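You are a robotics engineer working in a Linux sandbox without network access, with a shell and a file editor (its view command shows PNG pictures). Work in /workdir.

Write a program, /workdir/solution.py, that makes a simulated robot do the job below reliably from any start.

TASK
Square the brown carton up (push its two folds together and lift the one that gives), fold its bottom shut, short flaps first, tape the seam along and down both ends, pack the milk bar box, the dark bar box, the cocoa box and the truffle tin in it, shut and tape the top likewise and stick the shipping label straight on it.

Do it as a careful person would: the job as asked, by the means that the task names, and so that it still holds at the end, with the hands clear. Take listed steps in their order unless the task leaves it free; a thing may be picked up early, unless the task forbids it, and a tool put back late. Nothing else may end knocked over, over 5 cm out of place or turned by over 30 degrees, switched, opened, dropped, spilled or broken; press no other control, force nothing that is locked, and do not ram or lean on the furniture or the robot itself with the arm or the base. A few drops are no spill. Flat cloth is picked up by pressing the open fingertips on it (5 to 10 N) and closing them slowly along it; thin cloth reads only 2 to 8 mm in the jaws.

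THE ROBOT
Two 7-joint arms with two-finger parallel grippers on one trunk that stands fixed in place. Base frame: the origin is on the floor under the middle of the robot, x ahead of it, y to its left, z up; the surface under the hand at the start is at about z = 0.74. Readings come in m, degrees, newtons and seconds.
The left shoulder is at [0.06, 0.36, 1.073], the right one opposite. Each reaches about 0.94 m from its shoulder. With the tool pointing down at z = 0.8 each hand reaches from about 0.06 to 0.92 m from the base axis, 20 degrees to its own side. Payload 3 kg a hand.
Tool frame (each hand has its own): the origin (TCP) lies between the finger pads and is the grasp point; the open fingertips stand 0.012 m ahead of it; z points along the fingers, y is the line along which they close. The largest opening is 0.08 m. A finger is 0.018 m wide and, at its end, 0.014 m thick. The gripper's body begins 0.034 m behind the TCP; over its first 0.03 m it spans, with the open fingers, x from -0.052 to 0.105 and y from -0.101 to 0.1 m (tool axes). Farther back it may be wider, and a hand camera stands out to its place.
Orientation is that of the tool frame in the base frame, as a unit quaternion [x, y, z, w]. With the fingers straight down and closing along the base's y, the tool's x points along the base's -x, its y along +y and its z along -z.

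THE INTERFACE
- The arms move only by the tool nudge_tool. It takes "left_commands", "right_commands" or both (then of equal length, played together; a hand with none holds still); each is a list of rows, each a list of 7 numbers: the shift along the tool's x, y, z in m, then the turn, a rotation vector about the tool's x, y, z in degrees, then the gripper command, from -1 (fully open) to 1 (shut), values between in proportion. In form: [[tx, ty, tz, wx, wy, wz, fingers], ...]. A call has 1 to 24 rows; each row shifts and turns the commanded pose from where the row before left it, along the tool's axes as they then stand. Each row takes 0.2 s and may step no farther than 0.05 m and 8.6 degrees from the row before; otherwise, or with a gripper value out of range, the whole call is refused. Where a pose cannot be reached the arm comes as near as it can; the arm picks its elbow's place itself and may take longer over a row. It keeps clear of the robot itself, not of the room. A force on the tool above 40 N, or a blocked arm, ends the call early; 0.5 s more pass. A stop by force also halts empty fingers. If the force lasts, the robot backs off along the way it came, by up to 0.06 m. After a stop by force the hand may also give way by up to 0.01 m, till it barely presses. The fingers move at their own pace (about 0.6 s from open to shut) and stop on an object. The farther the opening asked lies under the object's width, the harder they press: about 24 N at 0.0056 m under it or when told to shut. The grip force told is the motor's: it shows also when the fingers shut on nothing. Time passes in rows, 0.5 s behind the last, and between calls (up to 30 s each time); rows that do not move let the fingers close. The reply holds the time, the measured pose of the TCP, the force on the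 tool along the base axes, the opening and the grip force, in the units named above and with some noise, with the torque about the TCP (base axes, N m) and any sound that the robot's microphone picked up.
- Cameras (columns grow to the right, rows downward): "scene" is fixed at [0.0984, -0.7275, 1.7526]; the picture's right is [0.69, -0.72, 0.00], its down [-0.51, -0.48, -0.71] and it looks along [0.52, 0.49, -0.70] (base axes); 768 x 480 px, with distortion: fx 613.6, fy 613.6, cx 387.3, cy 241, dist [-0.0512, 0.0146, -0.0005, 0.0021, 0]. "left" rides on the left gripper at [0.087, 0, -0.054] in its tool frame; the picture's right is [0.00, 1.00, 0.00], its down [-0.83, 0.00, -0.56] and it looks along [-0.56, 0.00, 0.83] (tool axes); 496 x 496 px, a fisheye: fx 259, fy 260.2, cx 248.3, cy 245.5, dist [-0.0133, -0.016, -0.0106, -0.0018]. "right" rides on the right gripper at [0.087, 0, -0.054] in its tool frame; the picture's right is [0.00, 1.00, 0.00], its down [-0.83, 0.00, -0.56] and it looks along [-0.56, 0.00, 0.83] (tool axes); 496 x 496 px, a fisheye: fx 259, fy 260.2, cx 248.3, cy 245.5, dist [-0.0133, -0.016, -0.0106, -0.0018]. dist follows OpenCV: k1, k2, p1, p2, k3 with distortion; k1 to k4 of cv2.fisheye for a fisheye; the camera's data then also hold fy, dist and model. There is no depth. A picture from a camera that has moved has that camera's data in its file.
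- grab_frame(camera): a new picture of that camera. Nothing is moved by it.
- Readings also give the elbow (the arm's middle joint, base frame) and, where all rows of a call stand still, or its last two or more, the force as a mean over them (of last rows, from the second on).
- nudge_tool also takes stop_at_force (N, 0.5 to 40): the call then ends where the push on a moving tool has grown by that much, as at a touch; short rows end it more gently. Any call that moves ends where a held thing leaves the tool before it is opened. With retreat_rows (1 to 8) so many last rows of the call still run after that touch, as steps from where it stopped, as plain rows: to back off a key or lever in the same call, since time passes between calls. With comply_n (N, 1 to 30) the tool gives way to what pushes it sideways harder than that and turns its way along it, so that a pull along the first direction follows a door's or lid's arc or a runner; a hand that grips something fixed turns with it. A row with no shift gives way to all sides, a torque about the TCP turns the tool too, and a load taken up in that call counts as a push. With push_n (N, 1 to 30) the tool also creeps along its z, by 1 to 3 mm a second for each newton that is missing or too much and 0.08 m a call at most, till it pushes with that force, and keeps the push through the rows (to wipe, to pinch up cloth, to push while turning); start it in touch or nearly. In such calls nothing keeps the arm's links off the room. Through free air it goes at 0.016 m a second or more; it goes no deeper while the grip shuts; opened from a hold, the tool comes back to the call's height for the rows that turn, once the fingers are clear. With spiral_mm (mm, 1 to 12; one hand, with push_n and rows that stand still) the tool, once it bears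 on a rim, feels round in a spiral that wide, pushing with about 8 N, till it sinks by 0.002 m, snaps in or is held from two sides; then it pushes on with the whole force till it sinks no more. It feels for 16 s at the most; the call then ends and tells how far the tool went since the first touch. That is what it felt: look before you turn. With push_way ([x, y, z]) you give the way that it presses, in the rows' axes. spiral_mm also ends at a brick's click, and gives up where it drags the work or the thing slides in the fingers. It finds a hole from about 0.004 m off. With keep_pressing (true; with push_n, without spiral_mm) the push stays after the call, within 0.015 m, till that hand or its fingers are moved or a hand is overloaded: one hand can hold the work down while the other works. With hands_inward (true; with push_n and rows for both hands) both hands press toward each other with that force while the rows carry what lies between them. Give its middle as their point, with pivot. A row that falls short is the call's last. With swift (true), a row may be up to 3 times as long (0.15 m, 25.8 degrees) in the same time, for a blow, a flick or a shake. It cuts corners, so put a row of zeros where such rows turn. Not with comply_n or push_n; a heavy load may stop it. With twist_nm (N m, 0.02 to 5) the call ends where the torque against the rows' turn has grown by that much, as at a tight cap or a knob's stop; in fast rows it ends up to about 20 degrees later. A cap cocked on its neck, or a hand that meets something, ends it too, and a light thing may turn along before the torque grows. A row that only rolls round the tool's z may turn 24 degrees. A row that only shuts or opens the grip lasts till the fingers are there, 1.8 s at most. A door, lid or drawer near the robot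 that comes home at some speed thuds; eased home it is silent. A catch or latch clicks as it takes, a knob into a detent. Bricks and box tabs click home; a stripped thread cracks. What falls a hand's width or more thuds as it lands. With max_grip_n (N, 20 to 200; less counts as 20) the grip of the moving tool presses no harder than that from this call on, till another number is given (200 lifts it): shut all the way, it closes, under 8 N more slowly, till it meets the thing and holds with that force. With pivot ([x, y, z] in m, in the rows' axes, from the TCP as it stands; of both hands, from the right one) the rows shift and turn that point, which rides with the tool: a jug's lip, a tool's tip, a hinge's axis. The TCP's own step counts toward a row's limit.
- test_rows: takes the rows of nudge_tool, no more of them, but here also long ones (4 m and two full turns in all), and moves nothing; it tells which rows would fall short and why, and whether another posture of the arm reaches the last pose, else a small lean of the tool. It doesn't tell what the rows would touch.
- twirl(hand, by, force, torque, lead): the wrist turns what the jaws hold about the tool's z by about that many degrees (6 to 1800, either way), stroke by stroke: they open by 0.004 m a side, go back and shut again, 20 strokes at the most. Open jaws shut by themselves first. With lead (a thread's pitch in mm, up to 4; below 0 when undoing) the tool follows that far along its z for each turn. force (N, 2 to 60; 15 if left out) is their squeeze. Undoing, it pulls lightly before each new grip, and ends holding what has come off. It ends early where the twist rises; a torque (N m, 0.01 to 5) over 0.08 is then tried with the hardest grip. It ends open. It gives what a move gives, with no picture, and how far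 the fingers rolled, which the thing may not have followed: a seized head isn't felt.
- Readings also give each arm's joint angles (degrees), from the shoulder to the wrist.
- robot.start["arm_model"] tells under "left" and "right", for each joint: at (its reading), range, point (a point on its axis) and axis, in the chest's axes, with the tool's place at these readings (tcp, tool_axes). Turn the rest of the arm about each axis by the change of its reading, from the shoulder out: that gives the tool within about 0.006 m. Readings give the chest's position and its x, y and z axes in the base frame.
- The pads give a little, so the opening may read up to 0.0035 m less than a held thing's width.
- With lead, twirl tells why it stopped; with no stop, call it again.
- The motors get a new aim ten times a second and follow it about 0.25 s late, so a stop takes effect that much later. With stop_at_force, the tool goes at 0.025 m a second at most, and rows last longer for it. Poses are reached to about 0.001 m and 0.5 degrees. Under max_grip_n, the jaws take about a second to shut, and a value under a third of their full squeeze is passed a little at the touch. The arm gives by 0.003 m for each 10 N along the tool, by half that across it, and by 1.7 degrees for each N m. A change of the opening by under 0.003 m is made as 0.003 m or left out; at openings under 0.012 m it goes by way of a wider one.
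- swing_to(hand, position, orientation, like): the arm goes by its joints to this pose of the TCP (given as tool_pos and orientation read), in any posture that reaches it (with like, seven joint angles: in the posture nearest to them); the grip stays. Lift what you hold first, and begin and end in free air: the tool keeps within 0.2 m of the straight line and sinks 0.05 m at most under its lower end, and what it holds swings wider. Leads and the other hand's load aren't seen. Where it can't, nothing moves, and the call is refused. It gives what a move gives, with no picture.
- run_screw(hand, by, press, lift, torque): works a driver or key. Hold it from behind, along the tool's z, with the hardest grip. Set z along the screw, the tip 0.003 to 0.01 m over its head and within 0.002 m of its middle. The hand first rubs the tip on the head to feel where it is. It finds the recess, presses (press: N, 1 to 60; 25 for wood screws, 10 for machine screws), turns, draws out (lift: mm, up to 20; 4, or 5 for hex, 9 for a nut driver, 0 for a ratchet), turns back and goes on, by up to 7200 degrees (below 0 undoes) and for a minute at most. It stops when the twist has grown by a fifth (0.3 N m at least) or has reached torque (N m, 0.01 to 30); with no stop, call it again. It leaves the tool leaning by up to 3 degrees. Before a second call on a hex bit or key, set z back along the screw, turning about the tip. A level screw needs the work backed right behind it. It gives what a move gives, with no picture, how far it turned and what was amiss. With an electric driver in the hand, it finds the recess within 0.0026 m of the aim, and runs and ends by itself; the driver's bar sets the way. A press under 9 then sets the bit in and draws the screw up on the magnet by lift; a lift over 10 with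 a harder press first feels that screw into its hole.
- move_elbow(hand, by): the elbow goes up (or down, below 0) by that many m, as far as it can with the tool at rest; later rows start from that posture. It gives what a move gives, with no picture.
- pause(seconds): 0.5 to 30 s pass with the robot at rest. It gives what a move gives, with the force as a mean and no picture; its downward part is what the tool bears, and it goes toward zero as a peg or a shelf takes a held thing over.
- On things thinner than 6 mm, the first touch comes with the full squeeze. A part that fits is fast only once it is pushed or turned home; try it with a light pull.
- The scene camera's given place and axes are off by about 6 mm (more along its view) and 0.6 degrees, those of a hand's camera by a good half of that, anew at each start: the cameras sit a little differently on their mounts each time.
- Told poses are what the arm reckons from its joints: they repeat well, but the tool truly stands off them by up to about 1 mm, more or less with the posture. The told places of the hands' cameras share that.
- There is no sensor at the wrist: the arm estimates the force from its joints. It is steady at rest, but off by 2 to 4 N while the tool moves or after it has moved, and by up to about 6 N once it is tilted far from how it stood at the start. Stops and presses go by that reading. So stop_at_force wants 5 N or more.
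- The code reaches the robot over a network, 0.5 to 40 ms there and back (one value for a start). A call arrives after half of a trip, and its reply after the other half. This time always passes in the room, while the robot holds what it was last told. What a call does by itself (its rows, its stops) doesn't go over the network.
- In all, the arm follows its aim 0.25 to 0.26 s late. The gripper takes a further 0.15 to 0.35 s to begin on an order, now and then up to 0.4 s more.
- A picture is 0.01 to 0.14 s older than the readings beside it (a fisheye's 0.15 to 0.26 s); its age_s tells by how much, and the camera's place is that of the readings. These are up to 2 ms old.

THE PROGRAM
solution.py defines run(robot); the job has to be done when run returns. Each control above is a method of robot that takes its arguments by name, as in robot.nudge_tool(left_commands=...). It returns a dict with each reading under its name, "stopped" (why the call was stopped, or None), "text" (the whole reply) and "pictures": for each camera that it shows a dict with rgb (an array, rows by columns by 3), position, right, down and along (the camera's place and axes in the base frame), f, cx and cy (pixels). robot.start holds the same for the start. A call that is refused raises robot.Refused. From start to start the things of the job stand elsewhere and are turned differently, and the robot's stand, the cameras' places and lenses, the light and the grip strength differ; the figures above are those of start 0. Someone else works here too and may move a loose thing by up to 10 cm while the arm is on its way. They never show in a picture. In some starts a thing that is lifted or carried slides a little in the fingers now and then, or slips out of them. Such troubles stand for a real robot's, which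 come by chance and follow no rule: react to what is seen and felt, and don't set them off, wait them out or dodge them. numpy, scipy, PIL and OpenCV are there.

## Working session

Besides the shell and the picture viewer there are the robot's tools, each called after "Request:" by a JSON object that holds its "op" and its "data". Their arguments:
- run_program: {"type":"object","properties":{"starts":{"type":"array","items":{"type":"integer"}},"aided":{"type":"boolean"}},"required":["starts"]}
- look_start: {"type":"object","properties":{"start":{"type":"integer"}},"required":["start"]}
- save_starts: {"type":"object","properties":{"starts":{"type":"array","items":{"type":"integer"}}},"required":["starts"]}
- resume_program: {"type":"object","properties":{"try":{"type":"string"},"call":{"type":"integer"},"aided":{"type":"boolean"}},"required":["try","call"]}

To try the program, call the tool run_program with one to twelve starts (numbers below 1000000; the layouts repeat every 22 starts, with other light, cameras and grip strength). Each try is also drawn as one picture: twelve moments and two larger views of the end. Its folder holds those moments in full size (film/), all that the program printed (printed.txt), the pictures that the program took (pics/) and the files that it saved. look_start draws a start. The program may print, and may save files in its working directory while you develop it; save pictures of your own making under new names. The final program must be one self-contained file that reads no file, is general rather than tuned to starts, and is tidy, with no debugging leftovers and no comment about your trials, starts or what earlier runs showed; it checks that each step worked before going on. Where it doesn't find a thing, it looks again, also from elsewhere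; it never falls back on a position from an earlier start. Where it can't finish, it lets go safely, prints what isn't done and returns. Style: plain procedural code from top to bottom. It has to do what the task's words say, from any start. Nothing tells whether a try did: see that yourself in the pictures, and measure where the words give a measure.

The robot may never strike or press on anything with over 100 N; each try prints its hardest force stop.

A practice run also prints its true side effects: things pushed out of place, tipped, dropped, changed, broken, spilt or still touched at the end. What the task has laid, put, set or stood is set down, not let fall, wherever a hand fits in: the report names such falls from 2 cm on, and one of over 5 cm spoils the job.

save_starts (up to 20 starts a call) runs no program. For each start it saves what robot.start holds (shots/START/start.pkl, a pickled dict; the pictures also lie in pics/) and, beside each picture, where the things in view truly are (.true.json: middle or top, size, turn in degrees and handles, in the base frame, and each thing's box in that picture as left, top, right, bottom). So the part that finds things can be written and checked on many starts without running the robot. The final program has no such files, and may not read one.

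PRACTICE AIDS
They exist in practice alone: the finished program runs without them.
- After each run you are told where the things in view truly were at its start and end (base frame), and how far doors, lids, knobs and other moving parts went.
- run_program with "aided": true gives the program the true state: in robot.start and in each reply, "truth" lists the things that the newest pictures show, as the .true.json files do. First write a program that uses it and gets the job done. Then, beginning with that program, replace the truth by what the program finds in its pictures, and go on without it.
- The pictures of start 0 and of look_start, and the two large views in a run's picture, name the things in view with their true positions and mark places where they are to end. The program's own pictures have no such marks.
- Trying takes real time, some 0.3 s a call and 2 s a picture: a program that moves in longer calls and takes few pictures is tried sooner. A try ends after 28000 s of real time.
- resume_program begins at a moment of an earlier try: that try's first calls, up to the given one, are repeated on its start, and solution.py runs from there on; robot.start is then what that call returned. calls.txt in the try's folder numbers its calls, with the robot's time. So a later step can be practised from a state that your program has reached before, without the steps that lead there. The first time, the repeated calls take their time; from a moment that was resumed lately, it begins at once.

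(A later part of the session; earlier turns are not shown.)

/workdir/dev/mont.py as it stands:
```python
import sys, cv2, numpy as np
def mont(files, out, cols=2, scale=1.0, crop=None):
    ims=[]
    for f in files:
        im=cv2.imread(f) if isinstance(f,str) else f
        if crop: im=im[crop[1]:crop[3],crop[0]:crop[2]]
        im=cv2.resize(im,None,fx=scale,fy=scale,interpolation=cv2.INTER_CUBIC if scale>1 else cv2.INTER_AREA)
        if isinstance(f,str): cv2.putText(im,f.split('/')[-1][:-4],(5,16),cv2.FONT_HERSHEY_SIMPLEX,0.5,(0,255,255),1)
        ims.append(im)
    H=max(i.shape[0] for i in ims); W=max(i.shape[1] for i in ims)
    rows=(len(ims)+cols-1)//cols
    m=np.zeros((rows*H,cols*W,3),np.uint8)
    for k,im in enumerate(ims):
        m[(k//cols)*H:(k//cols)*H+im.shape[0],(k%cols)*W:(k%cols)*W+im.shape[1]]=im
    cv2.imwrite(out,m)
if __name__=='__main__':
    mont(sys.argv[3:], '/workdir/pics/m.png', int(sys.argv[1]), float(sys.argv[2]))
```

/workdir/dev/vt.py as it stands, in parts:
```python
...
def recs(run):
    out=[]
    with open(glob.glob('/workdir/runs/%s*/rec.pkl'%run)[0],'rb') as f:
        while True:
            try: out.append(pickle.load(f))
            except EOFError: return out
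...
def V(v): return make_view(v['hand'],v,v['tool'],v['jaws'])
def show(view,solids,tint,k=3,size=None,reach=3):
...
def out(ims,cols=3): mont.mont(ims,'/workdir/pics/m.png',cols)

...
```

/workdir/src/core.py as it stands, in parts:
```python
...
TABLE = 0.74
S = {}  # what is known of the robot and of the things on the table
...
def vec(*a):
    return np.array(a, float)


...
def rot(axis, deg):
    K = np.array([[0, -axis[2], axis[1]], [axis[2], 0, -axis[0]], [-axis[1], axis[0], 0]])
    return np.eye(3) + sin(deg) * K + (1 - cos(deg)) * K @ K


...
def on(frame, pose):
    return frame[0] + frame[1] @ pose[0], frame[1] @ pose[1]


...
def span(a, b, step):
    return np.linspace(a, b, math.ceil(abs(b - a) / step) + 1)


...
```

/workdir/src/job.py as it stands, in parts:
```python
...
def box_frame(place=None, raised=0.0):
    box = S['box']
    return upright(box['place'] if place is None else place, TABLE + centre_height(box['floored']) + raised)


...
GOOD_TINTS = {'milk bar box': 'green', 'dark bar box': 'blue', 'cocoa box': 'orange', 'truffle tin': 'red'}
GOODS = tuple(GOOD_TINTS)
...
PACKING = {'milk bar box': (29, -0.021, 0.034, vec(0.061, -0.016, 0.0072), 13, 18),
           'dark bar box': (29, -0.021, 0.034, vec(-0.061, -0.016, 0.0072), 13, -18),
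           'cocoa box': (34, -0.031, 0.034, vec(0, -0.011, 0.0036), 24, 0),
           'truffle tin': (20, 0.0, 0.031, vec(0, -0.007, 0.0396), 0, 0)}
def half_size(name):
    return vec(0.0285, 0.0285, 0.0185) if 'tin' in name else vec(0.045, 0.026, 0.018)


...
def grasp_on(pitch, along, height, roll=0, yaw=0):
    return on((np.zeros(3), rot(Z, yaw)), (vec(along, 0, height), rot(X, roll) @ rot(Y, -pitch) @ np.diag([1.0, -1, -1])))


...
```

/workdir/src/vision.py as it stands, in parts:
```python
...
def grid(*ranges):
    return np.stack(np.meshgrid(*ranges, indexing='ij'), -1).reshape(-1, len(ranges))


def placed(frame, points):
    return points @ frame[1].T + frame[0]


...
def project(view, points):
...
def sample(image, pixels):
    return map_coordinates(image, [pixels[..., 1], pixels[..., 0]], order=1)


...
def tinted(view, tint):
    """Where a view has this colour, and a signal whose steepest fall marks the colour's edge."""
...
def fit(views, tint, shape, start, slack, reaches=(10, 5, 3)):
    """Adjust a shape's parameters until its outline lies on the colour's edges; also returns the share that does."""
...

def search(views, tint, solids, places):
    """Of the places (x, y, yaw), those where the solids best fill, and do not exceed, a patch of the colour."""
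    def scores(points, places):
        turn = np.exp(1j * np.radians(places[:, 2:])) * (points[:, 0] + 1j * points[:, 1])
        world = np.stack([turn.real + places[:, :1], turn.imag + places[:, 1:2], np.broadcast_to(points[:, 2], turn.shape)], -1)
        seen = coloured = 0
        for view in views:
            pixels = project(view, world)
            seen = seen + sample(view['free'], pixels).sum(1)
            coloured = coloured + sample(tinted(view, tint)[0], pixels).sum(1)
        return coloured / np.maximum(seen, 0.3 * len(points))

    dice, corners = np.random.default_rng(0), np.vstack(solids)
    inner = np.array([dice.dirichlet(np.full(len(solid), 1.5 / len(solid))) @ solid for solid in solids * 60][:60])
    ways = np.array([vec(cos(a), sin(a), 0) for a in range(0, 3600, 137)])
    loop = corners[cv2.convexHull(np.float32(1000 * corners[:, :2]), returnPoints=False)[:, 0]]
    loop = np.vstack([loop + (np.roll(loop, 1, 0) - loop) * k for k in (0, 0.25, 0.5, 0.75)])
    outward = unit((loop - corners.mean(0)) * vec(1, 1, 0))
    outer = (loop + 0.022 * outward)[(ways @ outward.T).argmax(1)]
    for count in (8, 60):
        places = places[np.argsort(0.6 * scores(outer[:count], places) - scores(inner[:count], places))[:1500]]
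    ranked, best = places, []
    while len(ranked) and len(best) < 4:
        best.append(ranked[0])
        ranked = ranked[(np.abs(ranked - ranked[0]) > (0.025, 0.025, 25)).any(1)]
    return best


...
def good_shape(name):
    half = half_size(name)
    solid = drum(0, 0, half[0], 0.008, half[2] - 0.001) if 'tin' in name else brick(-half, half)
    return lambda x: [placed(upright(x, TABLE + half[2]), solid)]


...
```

```bash
cd /workdir; tail -6 runs/068_start2/calls.txt | cut -c1-400; ls runs/068_start2 runs/068_start2/film; grep -h "flat (\|drag\|rolls\|cut\|gun off\|hold" runs/068_start8/printed.txt runs/068_start0/printed.txt | cut -c1-120; grep -h "swing\|LIMIT\|NOT\|truff\|milk  \|dark  \|cocoa (" runs/068_start8/printed.txt runs/068_start0/printed.txt | cut -c1-120 | grep -v placed
```

```text
385 660.0 s grab_frame
386 662.2 s nudge_tool
387 663.9 s nudge_tool
388 665.5 s nudge_tool
389 666.5 s pause
390 666.6 s grab_frame
runs/068_start2:
calls.txt
film
film.png
pics
printed.txt
rec.pkl
solution.py
state00.pkl
state01.pkl
state02.pkl
state03.pkl
state04.pkl
state05.pkl
state06.pkl
state07.pkl
state08.pkl
state09.pkl
state10.pkl
state11.pkl
state12.pkl
state13.pkl

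runs/068_start2/film:
00_0s.png
01_29s.png
02_70s.png
03_95s.png
04_121s.png
05_160s.png
06_227s.png
07_282s.png
08_354s.png
09_438s.png
10_608s.png
11_667s.png
#25 flat (0.664 -0.249 29) e(-0.3 0.6 0.2) q0.87
#71 flat (0.663 -0.249 29) e(-1.5 0.8 0.2) q0.80
#77 drag dp[ 0.6 -0.6  3.2] dr[0.  0.  0.5] F[ 2 -2  7] g79.8/0 0.0096
#85 flat (0.646 -0.214 10) e(-2.0 0.2 0.6) q0.81
#91 drag dp[ 0.2 -0.1  2.9] dr[ 0.  0. -0.] F[ 1 -1  6] g80.0/0 0.0099
#99 flat (0.646 -0.213 7) e(-2.4 -0.1 0.9) q0.82
#105 drag dp[ 1.1 -0.6  2.8] dr[0.  0.  0.2] F[1 0 6] g79.7/0 0.0098
#113 flat (0.651 -0.214 4) e(-2.6 0.7 0.9) q0.83
#218 hold dp[-0.5 -0.9  5.7] dr[-0.3  0.1  0.2] F[-2 -2 11] g30.6/1
#222 gun off [ 0.843 -1.54   0.13 ]
#236 side hold dp[0.4 1.4 9.5] dr[-0.2  0.   0.2] F[-2  2 20] g60.5/0
#259 cut 50.0 heard: snap 9 9 9 4 4 4 4 4 4 4 4 4 4 4 4 2 2 2
#513 hold dp[ 0.2 -0.1  5.6] dr[-0.  -0.2 -0.3] F[-2  0 10] g30.5/0
#517 gun off [ 1.317 -0.11   1.624]
#530 side hold dp[1.4 1.7 9.2] dr[-0.1  0.   0.1] F[-5  3 17] g60.8/2
#554 cut 50.0 heard: snap 6 6 6 4 4 4 4 4 4 4 4 4 4 6 6 2 2 2
#25 flat (0.730 -0.125 0) e(-0.2 0.4 0.2) q0.90
#66 flat (0.727 -0.125 1) e(-2.6 0.1 0.8) q0.87
#72 drag dp[0.8 1.3 2.8] dr[0.2 0.  0.2] F[1 3 5] g79.6/0 0.0100
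#80 flat (0.667 -0.204 0) e(-1.8 0.4 0.4) q0.89
#86 drag dp[0.9 0.8 3. ] dr[ 0.2 -0.  -0.2] F[1 2 3] g79.6/0 0.0100
#94 flat (0.658 -0.214 0) e(-2.1 -0.0 0.7) q0.89
#199 hold dp[-0.4 -1.3  6.2] dr[-0.2 -0.2 -0.1] F[-1  3 11] g30.8/2
#203 gun off [ 0.736 -2.415  0.926]
#217 side hold dp[0.8 0.3 9.7] dr[-0.2 -0.1 -0.1] F[-3  2 19] g60.2/1
#239 cut 46.0 heard: snap 6 9 9 4 4 4 4 4 4 4 4 4 4 4 4 2 2 2
#525 hold dp[ 1.2 -0.9  5.8] dr[-0.3 -0.1 -0.1] F[1 2 7] g30.6/2
#529 gun off [ 1.271 -0.771  0.374]
#543 side hold dp[ 1.1 -0.3  9.4] dr[-0.3 -0.1 -0.1] F[-5  4 18] g60.2/1
#566 cut 46.0 heard: snap 9 9 9 4 4 4 4 4 4 4 4 4 4 4 6 2 2 2
#25 milk  (0.598 0.071 80) e(-0.6 -1.5 0.5) q0.53
#25 truff (0.791 -0.020 -10) e(-2.4 1.0 0.0) q0.65
#29 dark  (0.807 0.121 160) e(-0.8 3.9 1.1) q0.82
#45 dark  (0.807 0.121 160) e(-0.8 3.8 0.9) q0.80
#45 move truffle tin [ 0.793 -0.018 -1.844] -> [  0.86    0.194 -31.844]
#63 dark  (0.807 0.121 160) e(-1.0 3.8 0.9) q0.84
#135 swing right [ 0.545 -0.362  1.059] [ -3 -18  -6 155 122  46 -55] [-35 -20  24 156 124  55 -50]
#181 swing right [ 0.539 -0.346  1.159] [-98  50 119 123 -41  80  -9] [  0 -17   0 126   6  66 -47]
   #245 LIMIT right [-4, -14, 29, 169, 146, 72, -66]
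#263 swing left [0.5  0.4  1.08] [-121   36  123  135  -31   69   20] [ -5 -18   0 137   0  61  -5]
#279 swing left [ 0.73  -0.064  1.064] [  -6   59   45   62   45   70 -105] [   8   53   17   59   67   80 -110]
#311 swing left [ 0.493 -0.016  1.085] [-20   0  61 119   1  53  -5] [ 40   0   0 118   0  53  -4]
#325 swing left [ 0.492 -0.014  1.085] [-15  -1  56 119   2  53  -5] [ 40   0   0 119   0  53  -4]
#335 dark  (0.807 0.121 160) e(-0.9 4.0 1.1) q0.80
#364 dark  (0.807 0.121 160) e(-1.0 3.9 1.1) q0.80
#364 truff (0.856 0.195 -48) e(-3.6 2.0 0.0) q0.77
#424 truff (0.855 0.195 13) e(-4.6 1.6 0.0) q0.73
#567 swing left [ 0.538 -0.05   1.085] [-19  20  66 106 -22  59   9] [ 40   9   0 106   0  56  -4]
#161 swing right [ 0.539 -0.347  1.159] [-109   39  123  125  -29   72  -18] [  0 -17   0 126   6  66 -47]
   #226 LIMIT right [-8, -15, 34, 170, 148, 72, -65]
#243 swing left [0.5  0.4  1.08] [-57 -28  47 136  22  64 -24] [ -5 -18   0 137   0  61  -5]
#259 swing left [ 0.731 -0.061  1.064] [  -5   60   44   60   44   72 -105] [   8   54   17   58   67   81 -110]
#291 swing left [ 0.493 -0.016  1.085] [-19   0  60 118   0  53  -4] [ 40   0   0 118   0  53  -4]
#305 swing left [ 0.495 -0.017  1.085] [-13   0  53 119   1  52  -4] [ 40   0   0 118   0  53  -4]
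#315 dark  (0.730 0.043 1) e(1.3 -2.0 -3.6) q0.82
#335 swing left [ 0.497 -0.024  1.085] [-12   2  53 116  -1  54  -2] [ 40   1   0 117   0  53  -4]
#370 dark  (0.703 0.159 184) e(2.2 12.2 -0.2) q0.50
#579 swing left [ 0.538 -0.052  1.085] [-18  21  66 105 -23  60  10] [ 40   9   0 106   0  56  -4]
#590 swing left [0.751 0.1   1.015] [ 40  27 -26 105 -62   5  -8] [ 59  32 -45 111 -26  -1 -35]
```

View /workdir/runs/068_start0/film.png

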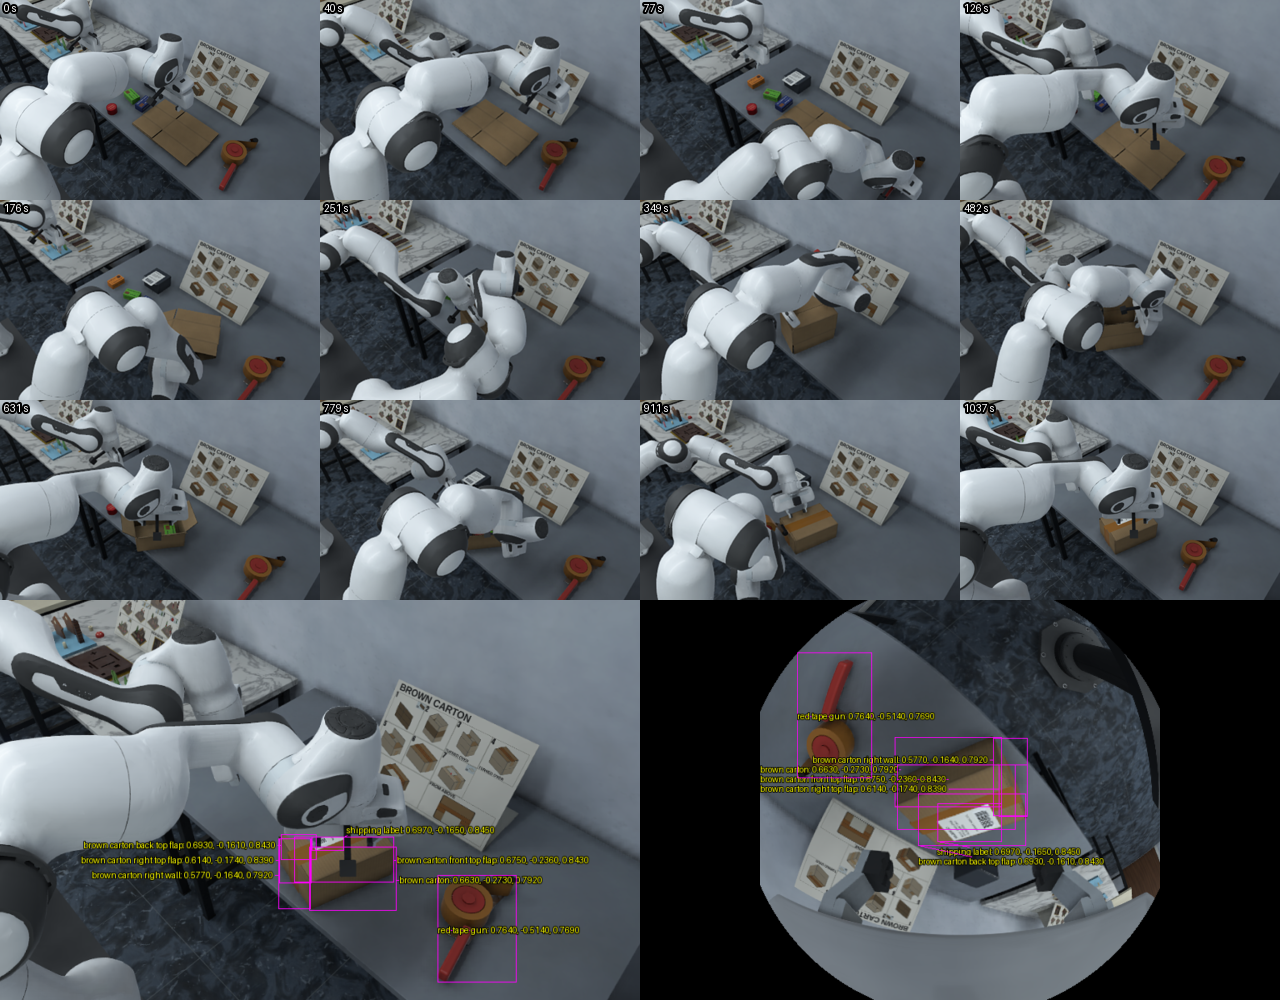

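```bash
cd /workdir; cat >> dev/vt.py <<'E'

def use(r):
    S.update(r['state']); return V(r)
E
cat > /tmp/t12.py <<'E'
exec(open('/workdir/dev/vt.py').read())
R=recs(sys.argv[1]); print([(r['call'],r['hand'][0],r['phase'],round(r['jaws']*1e3)) for r in R if r['phase'] in (7,10,11,12,13,17,18)])
sel=[int(x) for x in sys.argv[2].split(',')] if len(sys.argv)>2 else []
if sel: out([cv2.resize(r['rgb'][:,:,::-1],(372,372),interpolation=cv2.INTER_AREA) for r in R if r['call'] in sel],4)
E
python3 /tmp/t12.py 068_start8
```

```text
[(208, 'r', 7, 60), (222, 'r', 7, 22), (251, 'l', 7, 60), (253, 'r', 7, 22), (276, 'l', 7, 80), (278, 'r', 7, 80), (335, 'l', 10, 80), (339, 'l', 10, 68), (348, 'l', 10, 52), (352, 'l', 10, 62), (358, 'l', 10, 80), (360, 'r', 10, 80), (364, 'l', 11, 80), (369, 'l', 11, 68), (379, 'l', 11, 52), (383, 'l', 11, 62), (389, 'l', 11, 80), (391, 'r', 11, 80), (395, 'l', 12, 80), (399, 'l', 12, 68), (408, 'l', 12, 51), (412, 'l', 12, 62), (418, 'l', 12, 80), (420, 'r', 12, 80), (424, 'l', 13, 80), (428, 'l', 13, 73), (438, 'l', 13, 56), (442, 'l', 13, 67), (448, 'l', 13, 80), (450, 'r', 13, 80), (503, 'r', 17, 60), (517, 'r', 17, 22), (546, 'l', 17, 61), (548, 'r', 17, 22), (571, 'l', 17, 80), (573, 'r', 17, 80), (577, 'l', 18, 80), (608, 'l', 18, 80), (610, 'r', 18, 80)]
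```

```bash
cd /workdir; python3 /tmp/t12.py 068_start8 339,348,352,383,408,412,438,442,517,571,573,608 >/dev/null
```

```text
(no output)
```

View /workdir/pics/m.png

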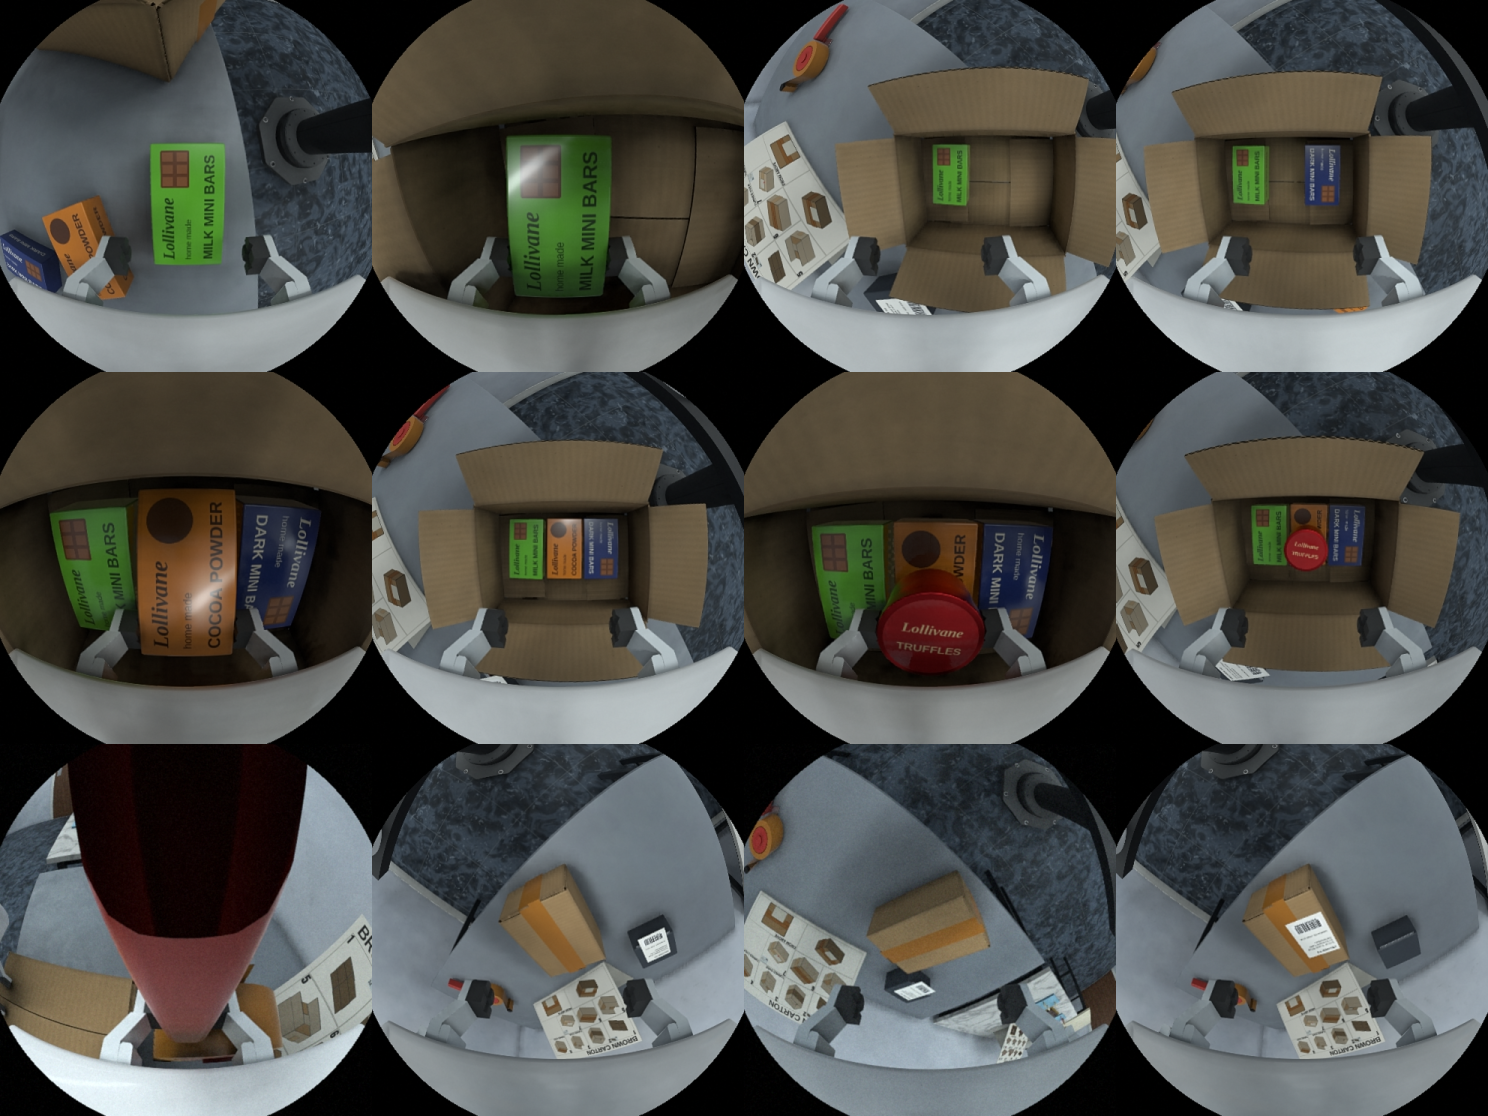

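```bash
cd /workdir; python3 - <<'E'
s=open('src/vision.py').read()
s=s.replace('''def search(views, tint, solids, places):''','''def share(views, tint, points):
    """The share of the points, in their last axis, that show the colour."""
    seen = coloured = 0
    for view in views:
        pixels = project(view, points)
        seen = seen + sample(view['free'], pixels).sum(-1)
        coloured = coloured + sample(tinted(view, tint)[0], pixels).sum(-1)
    return coloured / np.maximum(seen, 0.3 * points.shape[-2])


def search(views, tint, solids, places):''')
s=s.replace('''        seen = coloured = 0
        for view in views:
            pixels = project(view, world)
            seen = seen + sample(view['free'], pixels).sum(1)
            coloured = coloured + sample(tinted(view, tint)[0], pixels).sum(1)
        return coloured / np.maximum(seen, 0.3 * len(points))
''','''        return share(views, tint, world)
''')
s+='''

def find_grasp(view, name, grasp):
    """The grasp on a held good as it is now, after any sliding and turning between the pads; None if it is not seen."""
    def slid(x):
        return on(grasp, (vec(x[0], 0, x[1]), rot(Y, x[2])))

    def shape(x):
        p, R = slid(x)
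        return [placed(view['tool'], (good_shape(name)(np.zeros(3))[0] - TABLE * Z - p) @ R)]

    x, support = fit([view], GOOD_TINTS[name], shape, np.zeros(3), vec(0.01, 0.005, 8), (10, 8, 5, 3))
    log('held', name[:5], (x * [1e3, 1e3, 1]).round(1), 'q%.2f' % support)  # DEV
    return slid(x) if support > 0.4 else None
'''
open('src/vision.py','w').write(s)
E
cat > /tmp/t13.py <<'E'
exec(open('/workdir/dev/vt.py').read())
log=print; ims=[]
for run in sys.argv[1:]:
  R=recs(run)
  for i,r in enumerate(R):
    if r['phase'] in (10,11,12,13) and r['hand']=='left' and r['jaws']<0.058:
        name=GOODS[r['phase']-10]; v=use(r); g=grasp_on(*PACKING[name][:3]); f=find_grasp(v,name,g)
        if f: ims.append(show(v,[placed(v['tool'],(good_shape(name)(np.zeros(3))[0]-TABLE*Z-f[0])@f[1])],GOOD_TINTS[name]))
        v=use(R[i+1]); spot=PACKING[name][3]; h=half_size(name)
        P=placed(box_frame(),grid(span(-.018,.018,.006),span(-.018,.018,.006),[2*h[2]-0.0522])+spot); print('   share %.2f'%share([v],GOOD_TINTS[name],P))
    if r['phase'] in (6,7,16,17) and r['jaws']>0.07 and (r['phase'] in(7,17) or r['hand']=='left'):
        v=use(r); fr=box_frame()
        def sat(P):
            px=project(v,placed(fr,P)); c=np.stack([sample(cv2.GaussianBlur(v['rgb'][...,i],(0,0),1),px) for i in range(3)]); return np.log((c[0]+.05)/(c[2]+.05))
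        us=span(-.1,.1,.02); ws=vec(.042,.021,0)
        print(r['phase'],r['hand'][0],'top',sat(grid(us,[0.012],[.053])).round(2)[::2],'beside',sat(grid(us,[0.05],[.053])).round(2)[::2],'wall',sat(grid([-.114],[0],ws)).round(2),sat(grid([-.114],[0.05],ws)).round(2))
out([cv2.resize(i,(300,300)) for i in ims],4)
E
python3 /tmp/t13.py 068_start8 068_start0 068_start2
```

```text
6 l top [0.61 0.6  0.6  0.6  0.6  0.59] beside [0.59 0.6  0.6  0.6  0.6  0.59] wall [0.58 0.59 0.59] [0.58 0.6  0.59]
7 l top [1.29 1.3  1.25 1.21 1.18 1.14] beside [0.58 0.61 0.61 0.62 0.61 0.56] wall [1.47 1.46 1.32] [0.59 0.6  0.6 ]
7 r top [1.23 1.2  1.17 1.13 1.11 1.15] beside [0.58 0.61 0.59 0.6  0.59 0.58] wall [0.55 0.31 0.28] [0.05 0.06 0.09]
held milk  [ 3.  -4.5  2.6] q0.76
   share 0.94
held dark  [ 2.3 -1.7  1.1] q1.00
   share 0.65
held cocoa [ 3.2 -2.6 -1.5] q0.77
   share 0.99
held truff [ 4.2  2.4 -1.8] q0.83
   share 0.98
16 l top [0.61 0.6  0.59 0.59 0.59 0.59] beside [0.62 0.6  0.6  0.59 0.59 0.59] wall [0.57 0.58 1.05] [0.57 0.58 0.57]
17 l top [1.26 1.22 1.18 1.15 1.12 1.08] beside [0.59 0.59 0.6  0.6  0.6  0.43] wall [1.31 1.21 1.05] [0.57 0.58 0.58]
17 r top [1.18 1.13 1.14 1.08 1.09 1.07] beside [0.58 0.6  0.59 0.58 0.6  0.55] wall [0.63 0.57 0.47] [0.38 0.45 0.44]
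6 l top [0.61 0.6  0.61 0.61 0.62 0.61] beside [0.59 0.61 0.61 0.62 0.61 0.61] wall [0.6 0.6 0.6] [0.6  0.62 0.6 ]
7 l top [1.33 1.32 1.29 1.25 1.24 1.2 ] beside [0.59 0.61 0.62 0.62 0.6  0.58] wall [1.52 1.49 1.23] [0.6  0.61 0.61]
7 r top [1.24 1.21 1.18 1.17 1.18 1.14] beside [0.59 0.6  0.6  0.61 0.6  0.59] wall [0.73 0.34 0.29] [0.08 0.08 0.28]
held milk  [ 3.2 -1.7  3.7] q0.75
   share 0.94
held dark  [ 5.8 -1.2  2.3] q1.00
   share 0.55
held cocoa [ 3.5 -1.3  0.5] q0.81
   share 0.89
held truff [ 6.5  0.5 -3.8] q0.93
   share 0.97
16 l top [0.61 0.6  0.59 0.6  0.6  0.6 ] beside [0.6  0.61 0.6  0.61 0.61 0.61] wall [0.57 0.59 1.07] [0.57 0.59 0.58]
17 l top [1.31 1.29 1.27 1.24 1.19 1.16] beside [0.61 0.61 0.6  0.6  0.6  0.49] wall [1.31 1.26 1.1 ] [0.58 0.59 0.58]
17 r top [1.2  1.19 1.16 1.17 1.13 1.14] beside [0.6  0.6  0.61 0.61 0.6  0.53] wall [0.67 0.57 0.48] [0.43 0.59 0.5 ]
6 l top [0.6  0.61 0.62 0.63 0.65 0.62] beside [0.59 0.61 0.62 0.64 0.61 0.63] wall [0.58 0.59 0.6 ] [0.59 0.59 0.62]
7 l top [1.29 1.3  1.27 1.26 1.2  1.15] beside [0.57 0.6  0.61 0.6  0.59 0.57] wall [1.45 1.5  1.07] [0.57 0.6  0.6 ]
7 r top [1.21 1.21 1.17 1.17 1.16 1.15] beside [0.58 0.6  0.62 0.61 0.6  0.58] wall [0.28 0.18 0.2 ] [0.03 0.03 0.04]
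held milk  [-1.   0.5  1.6] q0.93
   share 0.88
held dark  [ 0.6  0.2 -0.7] q1.00
   share 0.61
held cocoa [ 2.6 -3.  -4.9] q0.81
   share 0.84
```

View /workdir/pics/m.png

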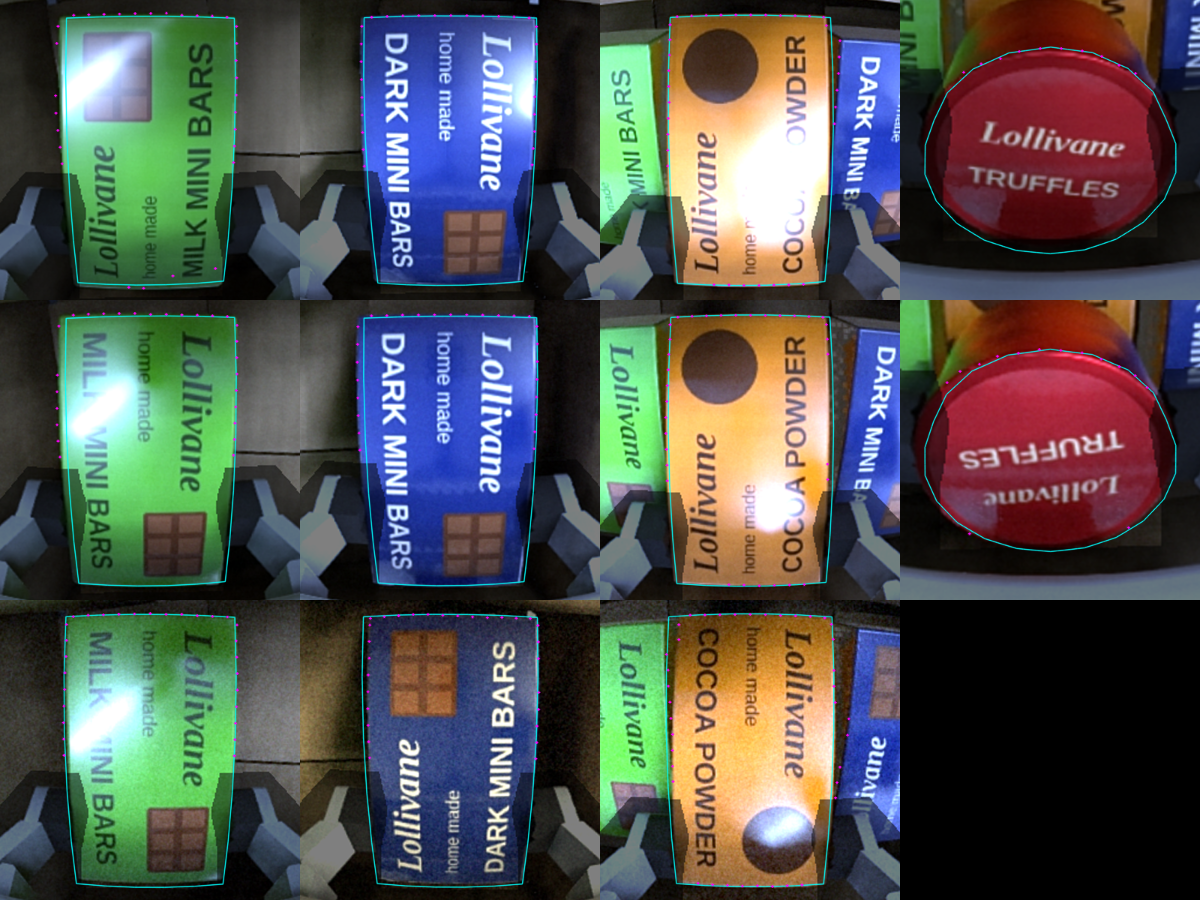

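```bash
cd /workdir; ls; ls src dev; wc -l src/*.py
```

```text
dev
pics
runs
shots
solution.py
src
start0
tools_show.py
dev:
cam.py
e1.py
e10.py
e11.py
e12.py
e13.py
e14.py
e15.py
e16.py
e17.py
e18.py
e19.py
e2.py
e20.py
e21.py
e22.py
e23.py
e24.py
e25.py
e26.py
e27.py
e28.py
e29.py
e3.py
e30.py
e31.py
e32.py
e33.py
e34.py
e35.py
e36.py
e4.py
e5.py
e6.py
e7.py
e8.py
e9.py
k1.py
k2.py
k3.py
k4.py
k5.py
k6.py
k7.py
k8.py
k9.py
kin.py
lay.py
lib.py
lib0.py
lib1.py
lv.py
mont.py
sv.py
vt.py

src:
core.py
devlog.py
devrun.py
devvision.py
dry.py
job.py
mk.py
truthfind.py
vision.py
x1.py
x2.py
  234 src/core.py
   34 src/devlog.py
   23 src/devrun.py
   48 src/devvision.py
   52 src/dry.py
  849 src/job.py
   14 src/mk.py
   67 src/truthfind.py
  382 src/vision.py
   27 src/x1.py
   33 src/x2.py
 1763 total
```

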